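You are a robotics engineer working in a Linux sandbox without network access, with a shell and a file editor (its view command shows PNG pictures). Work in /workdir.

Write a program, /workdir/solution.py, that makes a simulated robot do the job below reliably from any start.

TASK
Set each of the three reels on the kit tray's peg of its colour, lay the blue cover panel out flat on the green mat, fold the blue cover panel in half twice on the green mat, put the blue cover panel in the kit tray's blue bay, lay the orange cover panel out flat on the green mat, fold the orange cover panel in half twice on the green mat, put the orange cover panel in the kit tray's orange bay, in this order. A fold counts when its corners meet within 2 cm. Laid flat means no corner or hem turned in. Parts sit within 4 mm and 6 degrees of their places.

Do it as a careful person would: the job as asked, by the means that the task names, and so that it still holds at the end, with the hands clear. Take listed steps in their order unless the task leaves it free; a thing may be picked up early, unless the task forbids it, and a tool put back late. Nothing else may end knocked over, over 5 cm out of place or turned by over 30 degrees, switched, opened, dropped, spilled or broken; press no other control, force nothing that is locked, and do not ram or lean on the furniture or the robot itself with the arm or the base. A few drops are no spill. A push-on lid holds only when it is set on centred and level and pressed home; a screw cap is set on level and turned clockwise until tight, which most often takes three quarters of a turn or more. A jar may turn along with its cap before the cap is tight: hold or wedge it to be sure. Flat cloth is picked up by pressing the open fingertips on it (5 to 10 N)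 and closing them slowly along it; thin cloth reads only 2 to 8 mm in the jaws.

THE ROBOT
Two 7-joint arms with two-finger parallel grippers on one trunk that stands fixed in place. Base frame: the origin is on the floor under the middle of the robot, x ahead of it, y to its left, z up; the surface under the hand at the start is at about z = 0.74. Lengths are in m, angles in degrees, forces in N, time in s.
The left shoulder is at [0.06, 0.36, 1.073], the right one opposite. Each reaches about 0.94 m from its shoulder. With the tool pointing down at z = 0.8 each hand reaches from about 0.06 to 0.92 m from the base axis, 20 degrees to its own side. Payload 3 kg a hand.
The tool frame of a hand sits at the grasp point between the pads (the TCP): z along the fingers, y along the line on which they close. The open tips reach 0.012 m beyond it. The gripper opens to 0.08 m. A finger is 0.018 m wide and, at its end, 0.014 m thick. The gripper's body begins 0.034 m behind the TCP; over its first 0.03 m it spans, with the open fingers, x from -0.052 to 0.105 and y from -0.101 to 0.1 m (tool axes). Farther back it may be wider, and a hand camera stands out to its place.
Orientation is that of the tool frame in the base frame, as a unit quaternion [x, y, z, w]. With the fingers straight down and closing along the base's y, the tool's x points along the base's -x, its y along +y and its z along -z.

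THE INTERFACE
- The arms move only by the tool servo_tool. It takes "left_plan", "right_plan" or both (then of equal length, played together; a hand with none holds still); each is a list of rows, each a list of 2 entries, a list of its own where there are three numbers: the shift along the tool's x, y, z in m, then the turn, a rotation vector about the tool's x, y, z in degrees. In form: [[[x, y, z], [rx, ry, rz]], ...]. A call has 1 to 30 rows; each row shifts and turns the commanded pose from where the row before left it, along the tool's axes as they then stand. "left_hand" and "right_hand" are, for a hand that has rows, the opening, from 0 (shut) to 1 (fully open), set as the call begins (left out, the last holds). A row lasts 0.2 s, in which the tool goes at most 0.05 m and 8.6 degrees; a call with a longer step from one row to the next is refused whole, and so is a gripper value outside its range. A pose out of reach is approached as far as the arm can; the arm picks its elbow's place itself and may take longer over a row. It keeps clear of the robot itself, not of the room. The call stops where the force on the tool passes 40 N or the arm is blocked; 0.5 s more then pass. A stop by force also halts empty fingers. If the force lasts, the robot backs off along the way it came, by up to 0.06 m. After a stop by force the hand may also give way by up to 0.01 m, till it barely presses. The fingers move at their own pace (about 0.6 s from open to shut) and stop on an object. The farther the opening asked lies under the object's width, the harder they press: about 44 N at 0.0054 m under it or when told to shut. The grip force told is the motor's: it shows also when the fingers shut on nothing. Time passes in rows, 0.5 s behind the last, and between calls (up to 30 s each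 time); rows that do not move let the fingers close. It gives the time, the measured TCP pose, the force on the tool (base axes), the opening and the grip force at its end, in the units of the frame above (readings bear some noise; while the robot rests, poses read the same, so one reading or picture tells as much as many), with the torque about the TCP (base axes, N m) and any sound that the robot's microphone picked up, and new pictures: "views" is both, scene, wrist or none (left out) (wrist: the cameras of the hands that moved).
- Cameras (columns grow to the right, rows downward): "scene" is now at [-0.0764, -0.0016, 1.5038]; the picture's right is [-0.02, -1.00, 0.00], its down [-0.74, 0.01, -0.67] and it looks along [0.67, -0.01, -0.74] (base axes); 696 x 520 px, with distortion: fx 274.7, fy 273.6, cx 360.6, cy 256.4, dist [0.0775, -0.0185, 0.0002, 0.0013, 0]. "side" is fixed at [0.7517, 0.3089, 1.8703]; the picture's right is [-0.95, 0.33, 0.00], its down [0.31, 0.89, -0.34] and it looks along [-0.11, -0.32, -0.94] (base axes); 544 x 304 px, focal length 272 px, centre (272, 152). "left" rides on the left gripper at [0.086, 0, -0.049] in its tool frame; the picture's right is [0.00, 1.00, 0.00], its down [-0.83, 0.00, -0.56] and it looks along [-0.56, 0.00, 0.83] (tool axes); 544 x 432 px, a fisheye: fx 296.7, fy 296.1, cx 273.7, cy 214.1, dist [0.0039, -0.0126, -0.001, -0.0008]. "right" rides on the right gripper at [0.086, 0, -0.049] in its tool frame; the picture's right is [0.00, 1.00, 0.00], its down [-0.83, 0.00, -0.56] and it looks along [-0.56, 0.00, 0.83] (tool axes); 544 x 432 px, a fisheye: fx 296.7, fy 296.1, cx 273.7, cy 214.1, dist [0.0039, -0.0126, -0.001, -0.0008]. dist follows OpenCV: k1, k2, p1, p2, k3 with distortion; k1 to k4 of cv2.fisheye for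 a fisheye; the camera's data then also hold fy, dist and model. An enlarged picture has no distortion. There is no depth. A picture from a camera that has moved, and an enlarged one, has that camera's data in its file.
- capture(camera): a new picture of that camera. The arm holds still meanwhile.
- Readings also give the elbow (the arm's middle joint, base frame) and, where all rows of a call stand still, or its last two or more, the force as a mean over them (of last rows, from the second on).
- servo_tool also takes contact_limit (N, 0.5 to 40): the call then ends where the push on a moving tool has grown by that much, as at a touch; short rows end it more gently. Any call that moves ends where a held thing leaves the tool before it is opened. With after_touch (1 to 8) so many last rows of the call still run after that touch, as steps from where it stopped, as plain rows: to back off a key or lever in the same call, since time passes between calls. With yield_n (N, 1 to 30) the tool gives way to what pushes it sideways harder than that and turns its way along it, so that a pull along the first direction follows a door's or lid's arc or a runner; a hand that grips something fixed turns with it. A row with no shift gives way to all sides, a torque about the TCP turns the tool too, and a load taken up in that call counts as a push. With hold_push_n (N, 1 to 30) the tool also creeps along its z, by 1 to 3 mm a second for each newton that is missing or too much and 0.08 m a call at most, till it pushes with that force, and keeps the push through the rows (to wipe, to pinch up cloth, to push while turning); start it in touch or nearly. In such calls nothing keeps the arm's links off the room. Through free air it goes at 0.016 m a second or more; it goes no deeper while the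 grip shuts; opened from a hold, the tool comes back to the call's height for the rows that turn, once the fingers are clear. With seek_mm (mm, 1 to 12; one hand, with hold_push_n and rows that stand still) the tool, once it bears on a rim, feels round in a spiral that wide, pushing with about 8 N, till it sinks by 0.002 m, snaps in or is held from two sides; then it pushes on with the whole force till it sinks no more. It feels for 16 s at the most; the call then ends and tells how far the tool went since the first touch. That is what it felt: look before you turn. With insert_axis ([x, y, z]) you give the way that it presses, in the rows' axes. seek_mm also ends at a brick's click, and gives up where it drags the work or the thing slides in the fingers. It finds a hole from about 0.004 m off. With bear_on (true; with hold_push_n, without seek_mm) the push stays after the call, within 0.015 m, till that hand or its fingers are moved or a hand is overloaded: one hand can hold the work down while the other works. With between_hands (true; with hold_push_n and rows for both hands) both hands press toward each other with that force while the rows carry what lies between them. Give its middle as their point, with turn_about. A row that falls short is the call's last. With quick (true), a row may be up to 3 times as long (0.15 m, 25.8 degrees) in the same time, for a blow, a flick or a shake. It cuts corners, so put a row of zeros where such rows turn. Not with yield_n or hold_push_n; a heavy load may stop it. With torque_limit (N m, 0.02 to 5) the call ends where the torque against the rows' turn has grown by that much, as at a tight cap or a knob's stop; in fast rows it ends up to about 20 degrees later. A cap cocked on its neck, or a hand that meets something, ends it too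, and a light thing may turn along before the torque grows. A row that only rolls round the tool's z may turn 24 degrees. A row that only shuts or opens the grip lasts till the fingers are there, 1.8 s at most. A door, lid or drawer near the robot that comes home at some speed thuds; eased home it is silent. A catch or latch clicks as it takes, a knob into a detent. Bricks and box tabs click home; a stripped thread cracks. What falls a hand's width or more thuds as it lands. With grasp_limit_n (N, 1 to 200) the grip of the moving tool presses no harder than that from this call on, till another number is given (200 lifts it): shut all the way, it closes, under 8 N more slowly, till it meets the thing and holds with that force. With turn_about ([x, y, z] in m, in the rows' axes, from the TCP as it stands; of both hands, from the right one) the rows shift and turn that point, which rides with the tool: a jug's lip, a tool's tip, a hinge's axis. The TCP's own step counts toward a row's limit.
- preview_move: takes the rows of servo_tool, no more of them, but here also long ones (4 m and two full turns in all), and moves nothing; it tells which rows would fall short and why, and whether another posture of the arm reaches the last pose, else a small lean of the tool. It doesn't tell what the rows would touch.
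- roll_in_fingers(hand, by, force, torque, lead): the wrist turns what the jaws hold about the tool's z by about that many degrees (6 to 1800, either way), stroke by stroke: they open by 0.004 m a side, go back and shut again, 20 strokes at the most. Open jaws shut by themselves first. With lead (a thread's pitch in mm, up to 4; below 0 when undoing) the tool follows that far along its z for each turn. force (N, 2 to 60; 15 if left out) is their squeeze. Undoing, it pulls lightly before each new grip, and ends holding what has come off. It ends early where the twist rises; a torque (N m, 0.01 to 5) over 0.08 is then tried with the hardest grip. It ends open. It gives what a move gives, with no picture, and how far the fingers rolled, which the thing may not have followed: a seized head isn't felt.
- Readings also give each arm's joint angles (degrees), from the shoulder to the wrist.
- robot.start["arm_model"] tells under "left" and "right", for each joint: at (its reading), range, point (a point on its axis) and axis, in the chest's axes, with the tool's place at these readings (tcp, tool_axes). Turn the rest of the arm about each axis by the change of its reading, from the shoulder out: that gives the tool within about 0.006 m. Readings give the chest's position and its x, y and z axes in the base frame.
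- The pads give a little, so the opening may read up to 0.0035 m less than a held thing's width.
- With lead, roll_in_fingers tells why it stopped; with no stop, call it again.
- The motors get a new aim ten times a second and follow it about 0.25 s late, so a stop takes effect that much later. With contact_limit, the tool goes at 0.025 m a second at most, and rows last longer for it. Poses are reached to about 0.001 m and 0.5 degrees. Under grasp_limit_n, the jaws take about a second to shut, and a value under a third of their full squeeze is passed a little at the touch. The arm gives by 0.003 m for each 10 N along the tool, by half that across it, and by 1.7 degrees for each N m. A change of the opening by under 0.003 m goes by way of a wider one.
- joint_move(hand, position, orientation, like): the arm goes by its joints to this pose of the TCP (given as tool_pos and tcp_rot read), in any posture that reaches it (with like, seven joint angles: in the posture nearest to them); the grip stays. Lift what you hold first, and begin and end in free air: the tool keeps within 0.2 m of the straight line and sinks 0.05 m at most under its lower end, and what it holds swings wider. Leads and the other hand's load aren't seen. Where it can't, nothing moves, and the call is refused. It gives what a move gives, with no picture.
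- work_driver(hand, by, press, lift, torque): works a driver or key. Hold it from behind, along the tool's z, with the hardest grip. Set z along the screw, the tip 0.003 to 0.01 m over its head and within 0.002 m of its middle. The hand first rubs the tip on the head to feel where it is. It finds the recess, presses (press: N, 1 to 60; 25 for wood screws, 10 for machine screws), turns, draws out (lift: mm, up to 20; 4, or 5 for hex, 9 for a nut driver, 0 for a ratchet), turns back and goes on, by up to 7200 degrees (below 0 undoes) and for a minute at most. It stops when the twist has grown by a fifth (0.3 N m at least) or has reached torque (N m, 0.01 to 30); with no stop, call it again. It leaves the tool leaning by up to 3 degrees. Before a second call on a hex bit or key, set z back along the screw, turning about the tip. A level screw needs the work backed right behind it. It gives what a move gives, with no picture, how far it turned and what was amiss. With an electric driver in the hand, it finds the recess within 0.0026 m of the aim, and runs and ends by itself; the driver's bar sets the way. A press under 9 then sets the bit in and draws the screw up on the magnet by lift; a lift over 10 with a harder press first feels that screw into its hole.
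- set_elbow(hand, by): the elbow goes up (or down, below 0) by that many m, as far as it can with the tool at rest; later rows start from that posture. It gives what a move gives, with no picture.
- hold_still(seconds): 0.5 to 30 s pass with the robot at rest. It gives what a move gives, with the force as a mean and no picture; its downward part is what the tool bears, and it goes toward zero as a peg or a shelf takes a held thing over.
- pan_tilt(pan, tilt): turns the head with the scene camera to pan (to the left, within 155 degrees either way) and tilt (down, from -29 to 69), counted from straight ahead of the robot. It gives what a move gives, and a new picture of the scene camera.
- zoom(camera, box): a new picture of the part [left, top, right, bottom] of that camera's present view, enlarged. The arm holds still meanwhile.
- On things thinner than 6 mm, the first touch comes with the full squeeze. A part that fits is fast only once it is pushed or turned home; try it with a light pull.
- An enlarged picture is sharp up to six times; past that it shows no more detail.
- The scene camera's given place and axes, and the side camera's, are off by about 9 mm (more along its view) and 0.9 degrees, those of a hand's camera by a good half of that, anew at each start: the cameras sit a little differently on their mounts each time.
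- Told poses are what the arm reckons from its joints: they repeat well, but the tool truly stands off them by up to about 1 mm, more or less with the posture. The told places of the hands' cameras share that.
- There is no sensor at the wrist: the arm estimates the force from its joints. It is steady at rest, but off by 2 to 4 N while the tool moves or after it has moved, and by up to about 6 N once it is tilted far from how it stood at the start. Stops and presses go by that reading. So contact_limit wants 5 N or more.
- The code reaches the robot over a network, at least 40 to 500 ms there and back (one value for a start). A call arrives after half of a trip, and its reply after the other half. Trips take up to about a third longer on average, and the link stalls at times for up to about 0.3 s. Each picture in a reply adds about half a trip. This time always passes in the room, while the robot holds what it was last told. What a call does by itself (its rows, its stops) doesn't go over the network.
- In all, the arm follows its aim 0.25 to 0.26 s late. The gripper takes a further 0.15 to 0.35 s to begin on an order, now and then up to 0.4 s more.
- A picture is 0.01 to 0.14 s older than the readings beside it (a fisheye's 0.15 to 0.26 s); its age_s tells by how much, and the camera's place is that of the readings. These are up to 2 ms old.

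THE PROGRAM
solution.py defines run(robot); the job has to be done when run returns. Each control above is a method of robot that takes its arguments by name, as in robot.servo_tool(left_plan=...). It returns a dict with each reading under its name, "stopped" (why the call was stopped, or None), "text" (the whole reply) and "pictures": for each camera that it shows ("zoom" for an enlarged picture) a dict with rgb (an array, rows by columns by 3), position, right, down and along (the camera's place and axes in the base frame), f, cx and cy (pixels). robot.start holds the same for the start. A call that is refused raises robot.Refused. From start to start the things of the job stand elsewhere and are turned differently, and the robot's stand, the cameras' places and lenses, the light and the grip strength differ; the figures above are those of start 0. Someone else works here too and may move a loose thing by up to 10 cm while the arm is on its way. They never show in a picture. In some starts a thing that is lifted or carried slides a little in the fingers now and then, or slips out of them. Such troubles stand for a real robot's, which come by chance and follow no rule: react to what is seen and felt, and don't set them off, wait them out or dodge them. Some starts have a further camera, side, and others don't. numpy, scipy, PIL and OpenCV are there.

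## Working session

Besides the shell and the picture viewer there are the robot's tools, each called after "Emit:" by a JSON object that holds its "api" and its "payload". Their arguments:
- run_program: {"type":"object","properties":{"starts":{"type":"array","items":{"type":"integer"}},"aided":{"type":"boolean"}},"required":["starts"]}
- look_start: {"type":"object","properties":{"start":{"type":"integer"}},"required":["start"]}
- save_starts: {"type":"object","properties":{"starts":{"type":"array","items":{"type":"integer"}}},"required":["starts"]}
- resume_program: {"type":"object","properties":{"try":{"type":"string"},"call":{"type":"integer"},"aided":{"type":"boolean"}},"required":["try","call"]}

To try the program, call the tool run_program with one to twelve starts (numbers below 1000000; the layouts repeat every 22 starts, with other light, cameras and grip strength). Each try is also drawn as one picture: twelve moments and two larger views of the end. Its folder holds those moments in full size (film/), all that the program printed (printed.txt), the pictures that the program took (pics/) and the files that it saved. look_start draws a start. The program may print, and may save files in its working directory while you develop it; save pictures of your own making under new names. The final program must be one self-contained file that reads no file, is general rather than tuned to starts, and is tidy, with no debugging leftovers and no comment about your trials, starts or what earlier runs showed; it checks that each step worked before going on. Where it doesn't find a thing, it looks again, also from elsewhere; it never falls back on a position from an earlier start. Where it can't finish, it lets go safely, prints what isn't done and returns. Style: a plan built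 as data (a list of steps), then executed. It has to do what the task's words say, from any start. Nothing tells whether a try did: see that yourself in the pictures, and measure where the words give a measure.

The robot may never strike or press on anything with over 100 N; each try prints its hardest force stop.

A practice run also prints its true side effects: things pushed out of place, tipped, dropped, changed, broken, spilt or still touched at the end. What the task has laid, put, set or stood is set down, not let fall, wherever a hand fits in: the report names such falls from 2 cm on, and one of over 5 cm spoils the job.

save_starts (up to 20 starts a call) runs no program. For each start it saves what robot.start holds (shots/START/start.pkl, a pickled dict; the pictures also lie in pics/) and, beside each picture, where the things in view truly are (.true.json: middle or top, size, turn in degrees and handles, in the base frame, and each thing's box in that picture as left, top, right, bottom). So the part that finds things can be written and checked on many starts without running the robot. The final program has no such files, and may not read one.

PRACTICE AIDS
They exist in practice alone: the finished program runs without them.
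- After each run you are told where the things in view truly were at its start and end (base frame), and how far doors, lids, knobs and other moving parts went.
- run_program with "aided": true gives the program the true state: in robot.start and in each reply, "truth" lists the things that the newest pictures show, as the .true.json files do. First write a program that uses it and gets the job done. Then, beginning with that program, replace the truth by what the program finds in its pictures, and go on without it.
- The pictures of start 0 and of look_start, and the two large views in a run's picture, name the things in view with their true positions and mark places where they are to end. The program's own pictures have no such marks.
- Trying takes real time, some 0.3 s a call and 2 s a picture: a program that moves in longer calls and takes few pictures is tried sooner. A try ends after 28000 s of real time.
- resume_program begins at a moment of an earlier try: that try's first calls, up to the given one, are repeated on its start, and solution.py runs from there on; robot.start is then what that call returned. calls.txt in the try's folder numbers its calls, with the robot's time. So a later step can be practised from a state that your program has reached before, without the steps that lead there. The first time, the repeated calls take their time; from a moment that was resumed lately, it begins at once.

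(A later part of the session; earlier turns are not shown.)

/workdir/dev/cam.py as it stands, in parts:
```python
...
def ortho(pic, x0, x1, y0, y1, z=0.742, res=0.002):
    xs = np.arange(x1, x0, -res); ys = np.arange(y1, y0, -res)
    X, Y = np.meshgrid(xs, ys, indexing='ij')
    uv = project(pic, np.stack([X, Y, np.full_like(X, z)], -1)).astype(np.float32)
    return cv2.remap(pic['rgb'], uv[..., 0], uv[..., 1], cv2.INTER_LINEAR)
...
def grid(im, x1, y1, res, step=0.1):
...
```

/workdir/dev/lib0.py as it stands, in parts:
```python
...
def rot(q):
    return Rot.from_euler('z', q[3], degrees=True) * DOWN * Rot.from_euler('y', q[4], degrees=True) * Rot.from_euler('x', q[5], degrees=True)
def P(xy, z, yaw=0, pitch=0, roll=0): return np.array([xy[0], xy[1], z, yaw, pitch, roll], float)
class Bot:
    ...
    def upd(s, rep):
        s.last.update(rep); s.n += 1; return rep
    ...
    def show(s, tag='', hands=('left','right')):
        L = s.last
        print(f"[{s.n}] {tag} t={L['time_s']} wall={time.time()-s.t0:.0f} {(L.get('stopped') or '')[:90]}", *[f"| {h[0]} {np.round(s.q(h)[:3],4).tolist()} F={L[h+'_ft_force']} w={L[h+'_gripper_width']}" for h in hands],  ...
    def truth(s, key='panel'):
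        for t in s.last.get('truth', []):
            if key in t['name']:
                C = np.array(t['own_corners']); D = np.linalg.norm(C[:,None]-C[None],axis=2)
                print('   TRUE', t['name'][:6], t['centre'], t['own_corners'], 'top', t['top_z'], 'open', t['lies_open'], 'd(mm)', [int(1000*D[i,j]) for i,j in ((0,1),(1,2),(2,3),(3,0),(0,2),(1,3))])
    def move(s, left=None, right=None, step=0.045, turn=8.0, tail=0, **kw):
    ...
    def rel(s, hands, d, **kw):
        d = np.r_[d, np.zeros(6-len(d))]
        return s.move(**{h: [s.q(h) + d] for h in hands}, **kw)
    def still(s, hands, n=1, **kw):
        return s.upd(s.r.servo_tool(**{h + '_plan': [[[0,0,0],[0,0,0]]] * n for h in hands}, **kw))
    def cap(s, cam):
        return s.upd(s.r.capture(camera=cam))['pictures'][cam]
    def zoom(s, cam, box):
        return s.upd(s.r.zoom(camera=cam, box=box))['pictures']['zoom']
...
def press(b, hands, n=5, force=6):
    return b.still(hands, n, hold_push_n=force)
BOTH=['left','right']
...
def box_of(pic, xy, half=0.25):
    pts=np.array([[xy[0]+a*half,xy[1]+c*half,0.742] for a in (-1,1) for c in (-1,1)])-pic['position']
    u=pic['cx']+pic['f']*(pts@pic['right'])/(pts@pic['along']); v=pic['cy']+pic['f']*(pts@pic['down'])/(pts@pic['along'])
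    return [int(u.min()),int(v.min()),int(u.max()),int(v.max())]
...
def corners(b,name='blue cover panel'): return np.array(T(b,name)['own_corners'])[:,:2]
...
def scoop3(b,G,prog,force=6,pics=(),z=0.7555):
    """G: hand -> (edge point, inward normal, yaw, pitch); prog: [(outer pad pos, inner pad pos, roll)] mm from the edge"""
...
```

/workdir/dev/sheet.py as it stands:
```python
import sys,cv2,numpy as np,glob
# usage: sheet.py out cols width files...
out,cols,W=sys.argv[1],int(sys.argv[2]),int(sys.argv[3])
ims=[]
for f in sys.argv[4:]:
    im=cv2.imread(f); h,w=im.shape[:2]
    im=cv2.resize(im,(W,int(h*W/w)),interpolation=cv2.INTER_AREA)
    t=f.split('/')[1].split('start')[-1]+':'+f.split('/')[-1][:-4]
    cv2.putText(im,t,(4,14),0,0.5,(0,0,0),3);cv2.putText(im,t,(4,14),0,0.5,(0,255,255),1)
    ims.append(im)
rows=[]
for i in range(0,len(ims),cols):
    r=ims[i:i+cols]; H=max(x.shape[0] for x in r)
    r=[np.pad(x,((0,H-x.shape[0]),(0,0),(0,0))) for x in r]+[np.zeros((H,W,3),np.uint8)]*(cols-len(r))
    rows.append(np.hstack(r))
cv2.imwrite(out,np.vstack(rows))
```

Emit:
{"api": "resume_program", "payload": {"try": "runs/014_start18", "call": 35, "aided": true}}

```text
start 18: the program ran to its end; ended at 106 s after 39 calls; force stops 0; side effects: sk blue is still touched; picture: runs/022_start18/film.png
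truly, at the start (base frame, m): kit tray middle [0.573, -0.461, 0.775], turned 93.0 degrees; orange thread reel middle [0.721, -0.237, 0.765], turned -95.0 degrees; blue thread reel middle [0.789, -0.08, 0.765], turned 156.0 degrees; elastic reel middle [0.707, -0.064, 0.757], turned -94.0 degrees; blue cover panel middle [0.401, 0.231, 0.738], its own corners [[0.272, 0.398, 0.693], [0.281, 0.058, 0.713], [0.547, 0.068, 0.742], [0.524, 0.409, 0.741]], 98% lying open; green mat top [0.49, -0.085, 0.742], turned -90.0 degrees; kit tray's blue bay top [0.688, -0.454, 0.744], turned 93.0 degrees; orange cover panel middle [0.664, 0.266, 0.741], its own corners [[0.789, 0.074, 0.74], [0.827, 0.413, 0.74], [0.548, 0.452, 0.741], [0.51, 0.113, 0.743]], 100% lying open; kit tray's orange bay top [0.458, -0.467, 0.744], turned 93.0 degrees
truly, at the end (base frame, m): kit tray middle [0.573, -0.461, 0.775], turned 93.0 degrees; orange thread reel middle [0.721, -0.237, 0.765], turned -95.0 degrees; blue thread reel middle [0.789, -0.08, 0.765], turned 156.0 degrees; elastic reel middle [0.707, -0.064, 0.757], turned -94.0 degrees; blue cover panel middle [0.496, -0.092, 0.747], its own corners [[0.36, -0.17, 0.742], [0.362, -0.169, 0.745], [0.597, -0.173, 0.77], [0.587, -0.156, 0.768]], 48% lying open; green mat top [0.49, -0.085, 0.742], turned -90.0 degrees; kit tray's blue bay top [0.688, -0.454, 0.744], turned 93.0 degrees; orange cover panel middle [0.753, 0.326, 0.74], its own corners [[0.876, 0.133, 0.74], [0.917, 0.472, 0.74], [0.637, 0.513, 0.741], [0.599, 0.174, 0.741]], 100% lying open; kit tray's orange bay top [0.458, -0.467, 0.744], turned 93.0 degrees
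   TRUE blue c [0.496, -0.085, 0.743] [[0.346, -0.168, 0.742], [0.355, -0.165, 0.743], [0.637, -0.165, 0.743], [0.628, -0.165, 0.742]] top 0.757 open 0.52 d(mm) [9, 282, 9, 282, 291, 273]
SCOOP 47:7:6.2 37:1:6.4 29:10:6.0 20:6:6.0 14:5:6.1 3:10:6.5 | w [0.003] dt 11 call 19
   TRUE blue c [0.496, -0.087, 0.746] [[0.395, -0.166, 0.751], [0.394, -0.162, 0.752], [0.629, -0.175, 0.742], [0.628, -0.165, 0.742]] top 0.769 open 0.48 d(mm) [4, 235, 10, 233, 234, 234]
SCOOP 47:6:6.1 36:5:6.2 27:8:6.0 19:3:6.2 14:6:6.1 2:8:6.5 | w [0.0022] dt 10 call 37
   TRUE blue c [0.496, -0.091, 0.745] [[0.361, -0.169, 0.742], [0.362, -0.168, 0.745], [0.599, -0.172, 0.753], [0.588, -0.155, 0.751]] top 0.769 open 0.48 d(mm) [3, 237, 20, 227, 238, 226]
   TRUE blue c [0.496, -0.092, 0.747] [[0.36, -0.17, 0.742], [0.362, -0.169, 0.745], [0.597, -0.173, 0.77], [0.587, -0.156, 0.767]] top 0.786 open 0.48 d(mm) [3, 236, 19, 228, 238, 226]
```

```bash
cd /workdir; python3 dev/sheet.py dev/s.png 6 250 $(ls -v runs/022_*/pics/*zoom.png | tail -12)
```

```text
(no output)
```

View /workdir/dev/s.png

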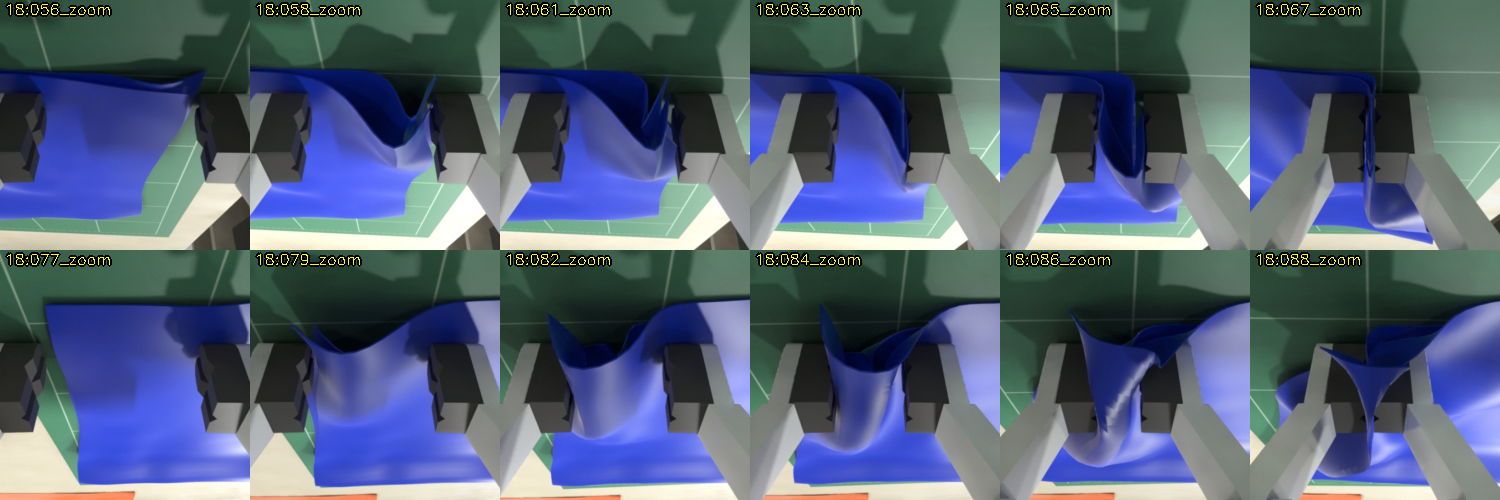

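```bash
cd /workdir; tail -3 runs/020_start18/calls.txt | cut -c1-200
cat > dev/e5.py <<'EOF'
def run(robot):
    b = Bot(robot); mat=np.array([0.49,-0.085]); b.still(BOTH,1); BOX=box_of(b.cap('scene'),mat,0.2); b.truth('blue cover'); H=['right']
    C=corners(b); K=C.mean(0)
    for dx in (-0.012,-0.03,-0.048):
        p=K+[dx,0.04]
        b.move(right=[P(p,0.80,0),P(p,0.768,0)],right_hand=0.55)
        b.move(right=[P(p,0.758,0)],step=0.008); press(b,H,4,8); b.show('pat',H)
        b.rel(H,[0,0,0.04]); b.cap('right'); b.truth('blue cover')
    E=np.array([0.565,0.004])
    b.move(right=[P(E,0.85,0)]); b.cap('right')
    scoop3(b,dict(right=(E,np.array([0,-1.]),0,0)),[(-10,46,2.5),(-1,46,2.5),(8,46,2.5),(17,46,2.5),(26,46,2.5),(35,46,1.5),(45,45,0)],pics=(1,3,5),z=0.7565); b.truth('blue cover')
    b.move(right=[P(E+[0,-0.07],0.82,0),P(E+[0,-0.15],0.90,0),P(E+[0,-0.15],0.96,0)],step=0.025); b.cap('right'); b.truth('blue cover'); b.show('up',H)
    b.zoom('scene',box_of(b.cap('scene'),[0.62,-0.15],0.25))
EOF
cat dev/lib0.py dev/e5.py > solution.py
```

```text
65 99.1 s servo_tool
66 102.4 s servo_tool
67 102.5 s zoom
```

Emit:
{"api": "resume_program", "payload": {"try": "runs/020_start18", "call": 67, "aided": true}}

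```text
start 18: the program ran to its end; ended at 137 s after 36 calls; force stops 0; side effects: sk blue is still touched; picture: runs/023_start18/film.png
truly, at the start (base frame, m): kit tray middle [0.573, -0.461, 0.775], turned 93.0 degrees; orange thread reel middle [0.721, -0.237, 0.765], turned -95.0 degrees; blue thread reel middle [0.789, -0.08, 0.765], turned 156.0 degrees; elastic reel middle [0.707, -0.064, 0.757], turned -94.0 degrees; blue cover panel middle [0.401, 0.231, 0.738], its own corners [[0.272, 0.398, 0.693], [0.281, 0.058, 0.713], [0.547, 0.068, 0.742], [0.524, 0.409, 0.741]], 98% lying open; green mat top [0.49, -0.085, 0.742], turned -90.0 degrees; kit tray's blue bay top [0.688, -0.454, 0.744], turned 93.0 degrees; orange cover panel middle [0.664, 0.266, 0.741], its own corners [[0.789, 0.074, 0.74], [0.827, 0.413, 0.74], [0.548, 0.452, 0.741], [0.51, 0.113, 0.743]], 100% lying open; kit tray's orange bay top [0.458, -0.467, 0.744], turned 93.0 degrees
truly, at the end (base frame, m): kit tray middle [0.573, -0.461, 0.775], turned 93.0 degrees; orange thread reel middle [0.721, -0.237, 0.765], turned -95.0 degrees; blue thread reel middle [0.789, -0.08, 0.765], turned 156.0 degrees; elastic reel middle [0.707, -0.064, 0.757], turned -94.0 degrees; blue cover panel middle [0.567, -0.154, 0.896], its own corners [[0.634, -0.172, 0.826], [0.633, -0.17, 0.822], [0.613, -0.138, 0.814], [0.602, -0.137, 0.795]], 10% lying open; green mat top [0.49, -0.085, 0.742], turned -90.0 degrees; kit tray's blue bay top [0.688, -0.454, 0.744], turned 93.0 degrees; orange cover panel middle [0.753, 0.326, 0.74], its own corners [[0.876, 0.133, 0.74], [0.917, 0.472, 0.74], [0.637, 0.513, 0.741], [0.599, 0.174, 0.741]], 100% lying open; kit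 tray's orange bay top [0.458, -0.467, 0.744], turned 93.0 degrees
   TRUE blue c [0.57, -0.084, 0.746] [[0.63, -0.164, 0.758], [0.634, -0.162, 0.756], [0.636, -0.161, 0.742], [0.627, -0.163, 0.742]] top 0.765 open 0.26 d(mm) [4, 14, 9, 16, 17, 15]
[5] pat t=109.9 wall=14  | r [0.6198, -0.1227, 0.7569] F=[-1.1, -0.3, 5.4] w=0.044
   TRUE blue c [0.57, -0.084, 0.746] [[0.635, -0.165, 0.752], [0.639, -0.162, 0.753], [0.636, -0.161, 0.742], [0.627, -0.163, 0.742]] top 0.765 open 0.26 d(mm) [5, 11, 9, 12, 10, 16]
[10] pat t=114.2 wall=25  | r [0.6029, -0.1231, 0.7567] F=[-2.4, -0.5, 8.1] w=0.044
   TRUE blue c [0.57, -0.084, 0.746] [[0.636, -0.165, 0.753], [0.639, -0.162, 0.753], [0.636, -0.161, 0.742], [0.627, -0.163, 0.742]] top 0.765 open 0.26 d(mm) [4, 11, 9, 14, 11, 16]
[15] pat t=118.6 wall=37  | r [0.5845, -0.122, 0.7567] F=[-3.6, -1.0, 8.1] w=0.044
   TRUE blue c [0.57, -0.084, 0.746] [[0.636, -0.165, 0.753], [0.639, -0.162, 0.753], [0.636, -0.161, 0.742], [0.627, -0.163, 0.742]] top 0.765 open 0.26 d(mm) [4, 11, 9, 14, 11, 16]
SCOOP 47:3:5.9 38:4:6.1 29:5:5.9 19:5:5.9 11:8:6.1 3:7:6.5 | w [0.003] dt 9 call 32
   TRUE blue c [0.57, -0.087, 0.748] [[0.635, -0.165, 0.752], [0.639, -0.163, 0.752], [0.635, -0.16, 0.742], [0.626, -0.162, 0.742]] top 0.78 open 0.23 d(mm) [4, 11, 9, 13, 11, 16]
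   TRUE blue c [0.567, -0.154, 0.896] [[0.634, -0.168, 0.825], [0.633, -0.167, 0.821], [0.61, -0.135, 0.814], [0.604, -0.137, 0.796]] top 0.979 open 0.1 d(mm) [4, 40, 19, 51, 42, 48]
[34] up t=136.3 wall=114  | r [0.5647, -0.147, 0.9567] F=[-1.0, -0.2, -0.7] w=0.003
```

```bash
cd /workdir; python3 dev/sheet.py dev/s.png 4 330 $(ls -v runs/023_*/pics/*.png | tail -10)
```

```text
(no output)
```

View /workdir/dev/s.png

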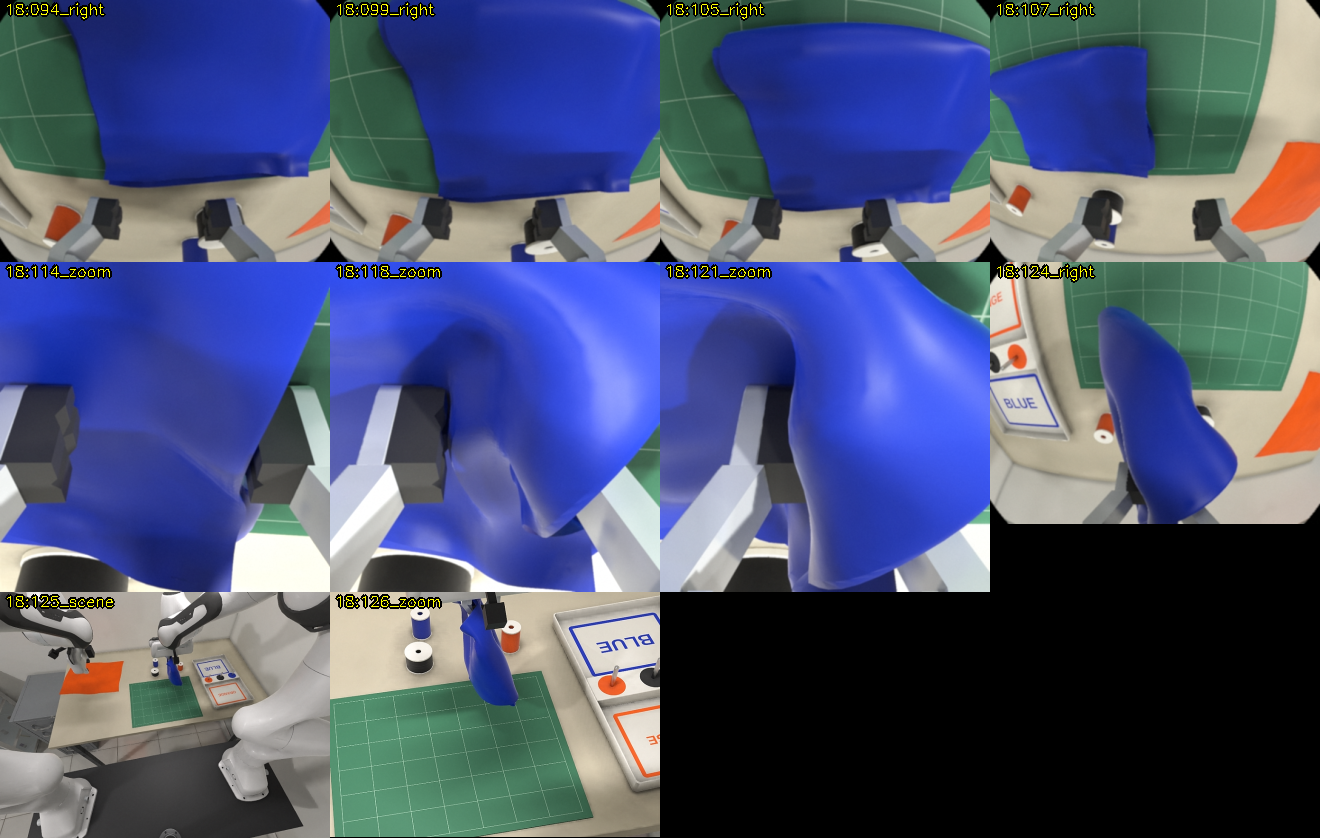

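```bash
cd /workdir; cat >> dev/lib0.py <<'EOF'
def path(b,ways,step=0.045,turn=8.0,tail=0,**kw):
    """rows from the differences of the given poses alone (keeps a preload)"""
    rows={}
    for h,w in ways.items():
        rows[h]=[]
        for a,c in zip(w[:-1],w[1:]):
            R=rot(a); rows[h].append([R.inv().apply(c[:3]-a[:3]).tolist(), np.degrees((R.inv()*rot(c)).as_rotvec()).tolist()])
        rows[h]+=[[[0,0,0],[0,0,0]]]*tail
    return b.upd(b.r.servo_tool(**{h+'_plan':r for h,r in rows.items()},**kw))
def load(b,H,force):
    for i in range(4):
        f={h:b.last[h+'_ft_force'][2] for h in H}
        if all(abs(v-force)<2 for v in f.values()): break
        path(b,{h:[b.q(h),b.q(h)-[0,0,np.clip((force-f[h])*0.0003,-0.002,0.0025),0,0,0]] for h in H},tail=1)
def scoop4(b,G,prog,force=9,pics=(),z=0.7555,cam=None):
    H=list(G)
    def q(h,s,zz):
        edge,n,yaw,pitch=G[h]; sgn=np.sign(rot(P([0,0],0,yaw)).as_matrix()[:2,1]@n)
        return P(edge+n*(s[0]+s[1])/2000,zz,yaw,pitch,-sgn*s[2])
    hw=lambda s:{h+'_hand':max(0,s[1]-s[0])/80 for h in H}
    zz={h:z+0.00012*abs(G[h][3]) for h in H}; s=prog[0]
    b.move(**{h:[q(h,s,zz[h]+0.05),q(h,s,zz[h]+0.015)] for h in H},**hw(s))
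    b.move(**{h:[q(h,s,zz[h]+0.001)] for h in H},step=0.008)
    load(b,H,force); t0=b.last['time_s']
    fmt=lambda: '/'.join(f"{b.last[h+'_gripper_width']*1000:.0f}:{b.last[h+'_ft_force'][2]:.0f}:{b.q(h)[2]*1000-750:.1f}" for h in H)+('!' if b.last['stopped'] else '')
    log=[fmt()]
    for i,(s0,s) in enumerate(zip(prog[:-1],prog[1:])):
        r=path(b,{h:[q(h,s0,0),q(h,s,0)] for h in H},**hw(s),tail=1); log.append(fmt())
        if r['stopped'] and s[1]>s[0]: load(b,H,force)
        if i in pics:
            for h in H: b.zoom(h,[170,260,374,422])
    b.still(H,2,**hw(s))
    print('SCOOP',' '.join(log),'| w',[b.last[h+'_gripper_width'] for h in H],f"dt {b.last['time_s']-t0:.0f} call {b.n}",flush=True)
EOF
cat > dev/e5.py <<'EOF'
def run(robot):
    b = Bot(robot); mat=np.array([0.49,-0.085]); b.still(BOTH,1); BOX=box_of(b.cap('scene'),mat,0.2); b.truth('blue cover'); H=['right']
    C=corners(b); K=C.mean(0); n=np.array([0,1.])
    E=np.array([K[0]-0.055,-0.166])
    b.move(right=[P(E,0.85,180)],turn=8)
    scoop4(b,dict(right=(E,n,180,0)),[(-10,46,2.2),(-1,46,2.2),(8,46,2.2),(17,46,2.2),(26,46,2.2),(35,46,1.5),(45,45,0)],pics=(1,2,3,5),z=0.7565); b.truth('blue cover')
    b.move(right=[P(E+[0,0.08],0.82,180),P(E+[0,0.15],0.90,180),P(E+[0,0.15],0.96,180)],step=0.025); b.cap('right'); b.truth('blue cover'); b.show('up',H)
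    b.zoom('scene',box_of(b.cap('scene'),[0.62,-0.05],0.25))
    bay=np.array([0.688,-0.454]); t=np.array([np.cos(np.radians(93)),np.sin(np.radians(93))]); s=np.array([t[1],-t[0]])
    c=bay+0.015*s
    way=[(0.09,0.96),(0.09,0.92),(0.04,0.85),(-0.025,0.785),(-0.04,0.764)]
    b.move(right=[P(c+t*x,z,183) for x,z in way[:1]],step=0.04); b.truth('blue cover')
    b.move(right=[P(c+t*x,z,183) for x,z in way[1:]],step=0.025); b.cap('right'); b.truth('blue cover')
    b.move(right=[P(c+t*(-0.06),0.764,183)],right_hand=0.6); b.rel(H,[0,0,0.05]);  b.cap('right'); b.truth('blue cover')
    b.move(right=[P([0.45,-0.2],1.0,90)])
    b.zoom('scene',box_of(b.cap('scene'),bay,0.16)); b.truth('blue cover')
EOF
cat dev/lib0.py dev/e5.py > solution.py
```

```text
(no output)
```

Emit:
{"api": "resume_program", "payload": {"try": "runs/020_start18", "call": 67, "aided": true}}

```text
start 18: the program ran to its end; ended at 135 s after 31 calls; force stops 0; side effects: none; picture: runs/024_start18/film.png
truly, at the start (base frame, m): kit tray middle [0.573, -0.461, 0.775], turned 93.0 degrees; orange thread reel middle [0.721, -0.237, 0.765], turned -95.0 degrees; blue thread reel middle [0.789, -0.08, 0.765], turned 156.0 degrees; elastic reel middle [0.707, -0.064, 0.757], turned -94.0 degrees; blue cover panel middle [0.401, 0.231, 0.738], its own corners [[0.272, 0.398, 0.693], [0.281, 0.058, 0.713], [0.547, 0.068, 0.742], [0.524, 0.409, 0.741]], 98% lying open; green mat top [0.49, -0.085, 0.742], turned -90.0 degrees; kit tray's blue bay top [0.688, -0.454, 0.744], turned 93.0 degrees; orange cover panel middle [0.664, 0.266, 0.741], its own corners [[0.789, 0.074, 0.74], [0.827, 0.413, 0.74], [0.548, 0.452, 0.741], [0.51, 0.113, 0.743]], 100% lying open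; kit tray's orange bay top [0.458, -0.467, 0.744], turned 93.0 degrees
truly, at the end (base frame, m): kit tray middle [0.573, -0.461, 0.775], turned 93.0 degrees; orange thread reel middle [0.721, -0.237, 0.765], turned -95.0 degrees; blue thread reel middle [0.789, -0.08, 0.765], turned 156.0 degrees; elastic reel middle [0.707, -0.064, 0.757], turned -94.0 degrees; blue cover panel middle [0.694, -0.456, 0.752], its own corners [[0.747, -0.534, 0.766], [0.764, -0.531, 0.752], [0.761, -0.52, 0.744], [0.754, -0.518, 0.744]], 24% lying open; green mat top [0.49, -0.085, 0.742], turned -90.0 degrees; kit tray's blue bay top [0.688, -0.454, 0.744], turned 93.0 degrees; orange cover panel middle [0.753, 0.326, 0.74], its own corners [[0.876, 0.133, 0.74], [0.917, 0.472, 0.74], [0.637, 0.513, 0.741], [0.599, 0.174, 0.741]], 100% lying open; kit tray's orange bay top [0.458, -0.467, 0.744], turned 93.0 degrees
   TRUE blue c [0.57, -0.084, 0.746] [[0.63, -0.164, 0.758], [0.634, -0.162, 0.756], [0.636, -0.161, 0.742], [0.627, -0.163, 0.742]] top 0.765 open 0.26 d(mm) [4, 14, 9, 16, 17, 15]
SCOOP 56:7:5.9 47:7:5.8 38:7:5.8 28:6:6.0 20:7:6.0 12:8:6.7 4:8:6.6 | w [0.0041] dt 9 call 18
   TRUE blue c [0.571, -0.079, 0.748] [[0.604, -0.142, 0.76], [0.633, -0.143, 0.764], [0.626, -0.144, 0.757], [0.617, -0.142, 0.746]] top 0.772 open 0.22 d(mm) [29, 9, 14, 19, 22, 24]
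   TRUE blue c [0.569, -0.007, 0.902] [[0.607, -0.033, 0.958], [0.635, -0.028, 0.96], [0.626, -0.033, 0.954], [0.619, -0.029, 0.943]] top 0.977 open 0.09 d(mm) [28, 11, 13, 19, 19, 23]
[20] up t=123.5 wall=71  | r [0.5761, -0.0152, 0.9574] F=[1.1, 0.9, -0.7] w=0.0041
   TRUE blue c [0.691, -0.357, 0.906] [[0.73, -0.38, 0.961], [0.758, -0.374, 0.964], [0.749, -0.379, 0.957], [0.742, -0.376, 0.946]] top 0.981 open 0.09 d(mm) [28, 12, 13, 19, 19, 24]
   TRUE blue c [0.694, -0.448, 0.754] [[0.736, -0.508, 0.765], [0.763, -0.504, 0.768], [0.758, -0.504, 0.758], [0.75, -0.502, 0.749]] top 0.781 open 0.21 d(mm) [27, 11, 12, 22, 23, 23]
   TRUE blue c [0.694, -0.456, 0.752] [[0.747, -0.534, 0.766], [0.764, -0.531, 0.752], [0.761, -0.52, 0.744], [0.754, -0.518, 0.744]] top 0.766 open 0.24 d(mm) [22, 13, 7, 28, 29, 18]
   TRUE blue c [0.694, -0.456, 0.752] [[0.747, -0.534, 0.766], [0.764, -0.531, 0.752], [0.761, -0.52, 0.744], [0.754, -0.518, 0.744]] top 0.766 open 0.24 d(mm) [22, 13, 7, 28, 29, 18]
```

```bash
cd /workdir; python3 dev/sheet.py dev/s.png 4 330 $(ls -v runs/024_*/pics/*.png | grep -v scene | tail -9)
```

```text
(no output)
```

View /workdir/dev/s.png

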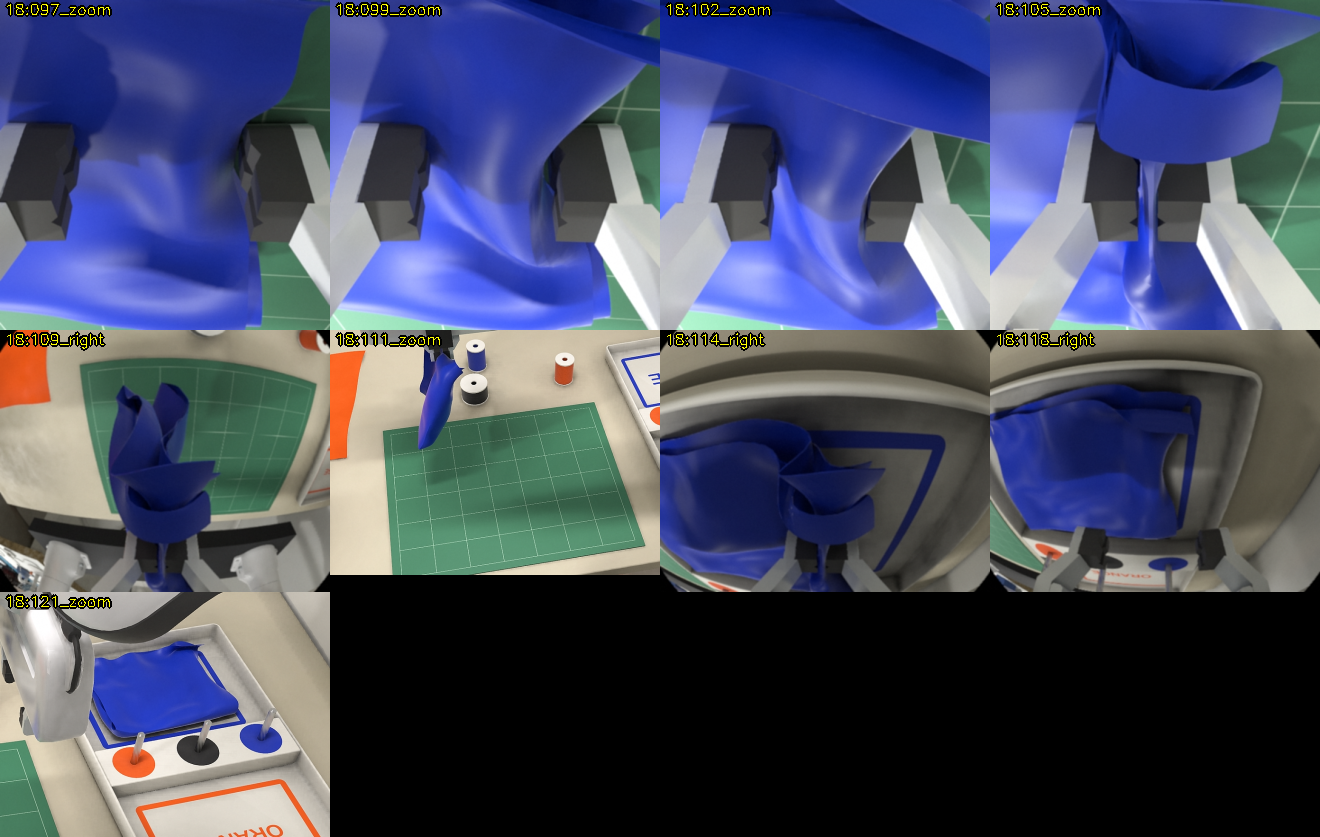

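```bash
cd /workdir
python3 - <<'EOF'
import sys; sys.path.insert(0,'dev')
from cam import *
import json,glob,pickle
ims=[]
for s in range(22):
    t=json.load(open(f'shots/{s}/pics/000_scene.true.json'))['things']
    o=[x for x in t if x['name'].startswith('orange cover')]
    m=[x for x in t if x['name']=='green mat'][0]['top']
    tr=[x for x in t if x['name']=='kit tray']
    if not o: print(s,'none'); continue
    C=np.array(o[0]['own_corners']); D=np.linalg.norm(C[:,None]-C[None],axis=2)
    print(s,m[:2],[int(1000*D[i,j]) for i,j in ((0,1),(1,2),(2,3),(3,0),(0,2),(1,3))], tr[0]['centre'][:2] if tr else None, tr[0]['yaw'] if tr else None)
    p=load(f'shots/{s}/pics/000_side.png'); c=C.mean(0)
    u=C[1]-C[0]; a=np.degrees(np.arctan2(u[1],u[0]))
    im=ortho(p,c[0]-0.25,c[0]+0.25,c[1]-0.25,c[1]+0.25,0.741,0.002)
    im=cv2.warpAffine(im,cv2.getRotationMatrix2D((125,125),-(a-90),1),(250,250))
    ims.append(im[30:220,15:235])
ims+= [ims[0]*0]*(24-len(ims))
cv2.imwrite('dev/s.png',np.vstack([np.hstack(ims[i:i+6]) for i in range(0,24,6)])[...,::-1])
EOF
```

```text
0 [0.59, 0.015] [340, 281, 339, 281, 448, 434] [0.657, -0.388] 120.0
1 [0.44, -0.135] [340, 281, 340, 281, 448, 435] [0.573, -0.367] -100.0
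2 [0.44, 0.065] [340, 282, 340, 281, 448, 435] [0.556, -0.322] 68.0
3 [0.54, -0.035] [341, 281, 340, 281, 447, 436] [0.55, -0.21] -4.0
4 [0.49, 0.015] [341, 282, 339, 281, 448, 435] [0.611, -0.382] 113.0
5 [0.54, -0.035] [340, 282, 340, 282, 448, 436] [0.591, -0.384] 96.0
6 [0.44, -0.035] [340, 282, 340, 281, 448, 435] [0.602, -0.413] -95.0
7 [0.44, -0.035] [341, 281, 340, 281, 447, 436] [0.491, -0.407] 106.0
8 [0.54, -0.035] [340, 281, 340, 282, 447, 435] [0.598, -0.368] -91.0
9 [0.49, 0.015] [341, 282, 341, 276, 447, 435] [0.647, -0.317] -132.0
10 [0.59, -0.085] [340, 282, 340, 282, 449, 436] [0.695, -0.374] 92.0
11 [0.49, 0.015] [340, 281, 340, 280, 447, 435] [0.582, -0.393] -100.0
12 [0.49, -0.085] [340, 281, 340, 281, 448, 435] [0.639, -0.469] -97.0
13 [0.49, 0.015] [341, 282, 339, 280, 448, 434] [0.541, -0.359] -80.0
14 [0.49, 0.015] [340, 281, 339, 281, 447, 434] [0.602, -0.393] 93.0
15 [0.49, 0.015] [340, 281, 340, 281, 447, 435] [0.496, -0.183] -173.0
16 [0.49, 0.015] [341, 282, 340, 281, 448, 435] [0.586, -0.357] -98.0
17 [0.49, 0.015] [340, 281, 340, 281, 447, 436] [0.625, -0.348] 113.0
18 [0.49, -0.085] [341, 281, 341, 281, 448, 436] [0.573, -0.461] 93.0
19 [0.54, -0.035] [341, 281, 340, 281, 448, 436] [0.617, -0.355] 16.0
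20 [0.59, 0.015] [340, 281, 341, 282, 447, 436] [0.696, -0.395] 117.0
21 [0.49, 0.015] [341, 281, 340, 282, 448, 436] [0.654, -0.374] -97.0
```

View /workdir/dev/s.png

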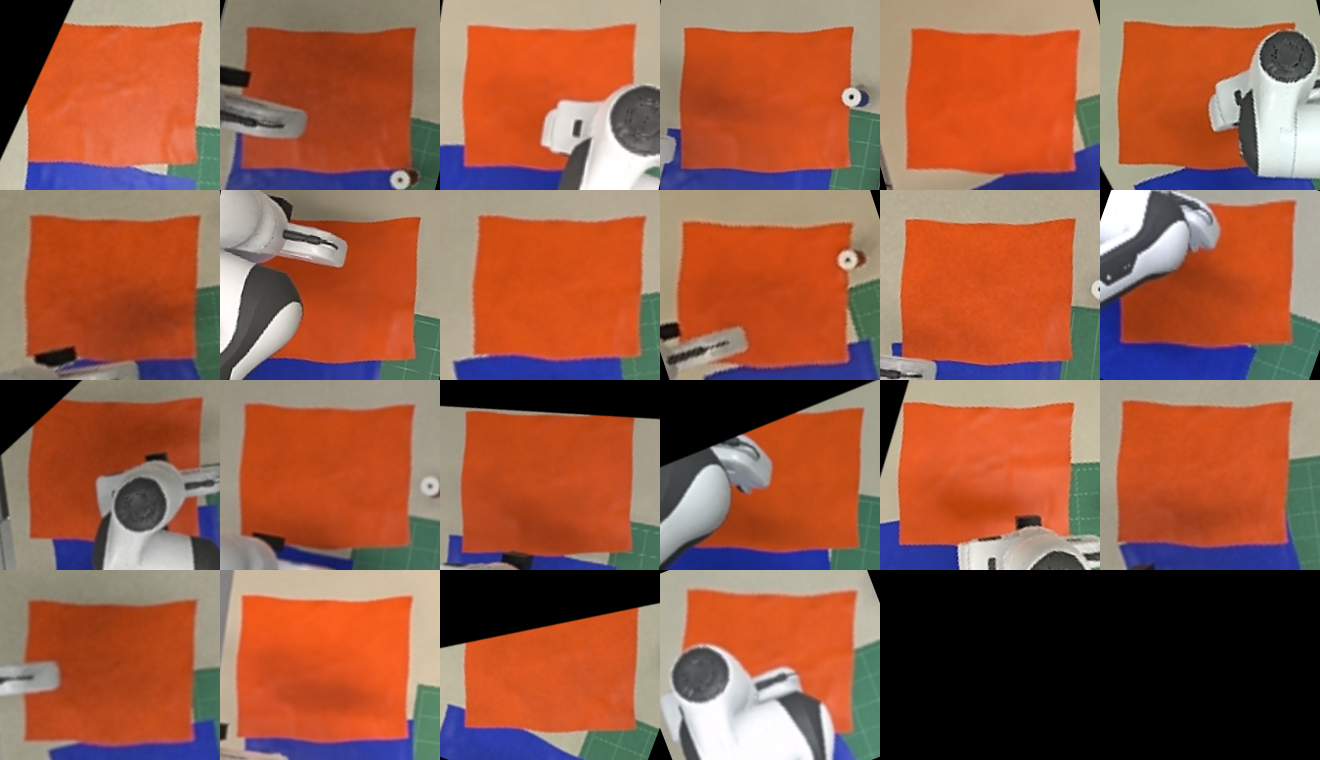

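```bash
cd /workdir; cat > dev/e5.py <<'EOF'
def run(robot):
    b = Bot(robot); mat=np.array([0.49,-0.085]); b.still(BOTH,1); H=['right']
    b.move(right=[P([0.49,-0.06],0.97,90,0)],tail=2); b.cap('right'); b.truth('blue cover')
    b.move(right=[P([0.49,-0.13],0.86,90,0)],tail=2); b.cap('right')
    b.move(right=[P([0.49,-0.16],0.80,90,-12)],tail=2); b.cap('right')
EOF
cat dev/lib0.py dev/e5.py > solution.py
```

```text
(no output)
```

Emit:
{"api": "resume_program", "payload": {"try": "runs/014_start18", "call": 35, "aided": true}}

```text
start 18: the program ran to its end; ended at 77 s after 7 calls; force stops 0; side effects: none; picture: runs/025_start18/film.png
truly, at the start (base frame, m): kit tray middle [0.573, -0.461, 0.775], turned 93.0 degrees; orange thread reel middle [0.721, -0.237, 0.765], turned -95.0 degrees; blue thread reel middle [0.789, -0.08, 0.765], turned 156.0 degrees; elastic reel middle [0.707, -0.064, 0.757], turned -94.0 degrees; blue cover panel middle [0.401, 0.231, 0.738], its own corners [[0.272, 0.398, 0.693], [0.281, 0.058, 0.713], [0.547, 0.068, 0.742], [0.524, 0.409, 0.741]], 98% lying open; green mat top [0.49, -0.085, 0.742], turned -90.0 degrees; kit tray's blue bay top [0.688, -0.454, 0.744], turned 93.0 degrees; orange cover panel middle [0.664, 0.266, 0.741], its own corners [[0.789, 0.074, 0.74], [0.827, 0.413, 0.74], [0.548, 0.452, 0.741], [0.51, 0.113, 0.743]], 100% lying open; kit tray's orange bay top [0.458, -0.467, 0.744], turned 93.0 degrees
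truly, at the end (base frame, m): kit tray middle [0.573, -0.461, 0.775], turned 93.0 degrees; orange thread reel middle [0.721, -0.237, 0.765], turned -95.0 degrees; blue thread reel middle [0.789, -0.08, 0.765], turned 156.0 degrees; elastic reel middle [0.707, -0.064, 0.757], turned -94.0 degrees; blue cover panel middle [0.496, -0.085, 0.743], its own corners [[0.346, -0.168, 0.742], [0.355, -0.165, 0.743], [0.637, -0.165, 0.743], [0.628, -0.165, 0.742]], 52% lying open; green mat top [0.49, -0.085, 0.742], turned -90.0 degrees; kit tray's blue bay top [0.688, -0.454, 0.744], turned 93.0 degrees; orange cover panel middle [0.753, 0.326, 0.74], its own corners [[0.876, 0.133, 0.74], [0.917, 0.472, 0.74], [0.637, 0.513, 0.741], [0.599, 0.174, 0.741]], 100% lying open; kit tray's orange bay top [0.458, -0.467, 0.744], turned 93.0 degrees
   TRUE blue c [0.496, -0.085, 0.743] [[0.346, -0.168, 0.742], [0.355, -0.165, 0.743], [0.637, -0.165, 0.743], [0.628, -0.165, 0.742]] top 0.757 open 0.52 d(mm) [9, 282, 9, 282, 291, 273]
```

```bash
cd /workdir; python3 - <<'EOF'
import sys; sys.path.insert(0,'dev')
from cam import *
import glob
fs=sorted(glob.glob('runs/025_*/pics/*right.png'))[-3:]
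ims=[grid(ortho(load(f),0.33,0.66,-0.20,0.02,0.7425,0.0005),0.66,0.02,0.0005,0.05) for f in fs]
cv2.imwrite('dev/s.png',np.hstack(ims)[...,::-1])
EOF
```

```text
(no output)
```

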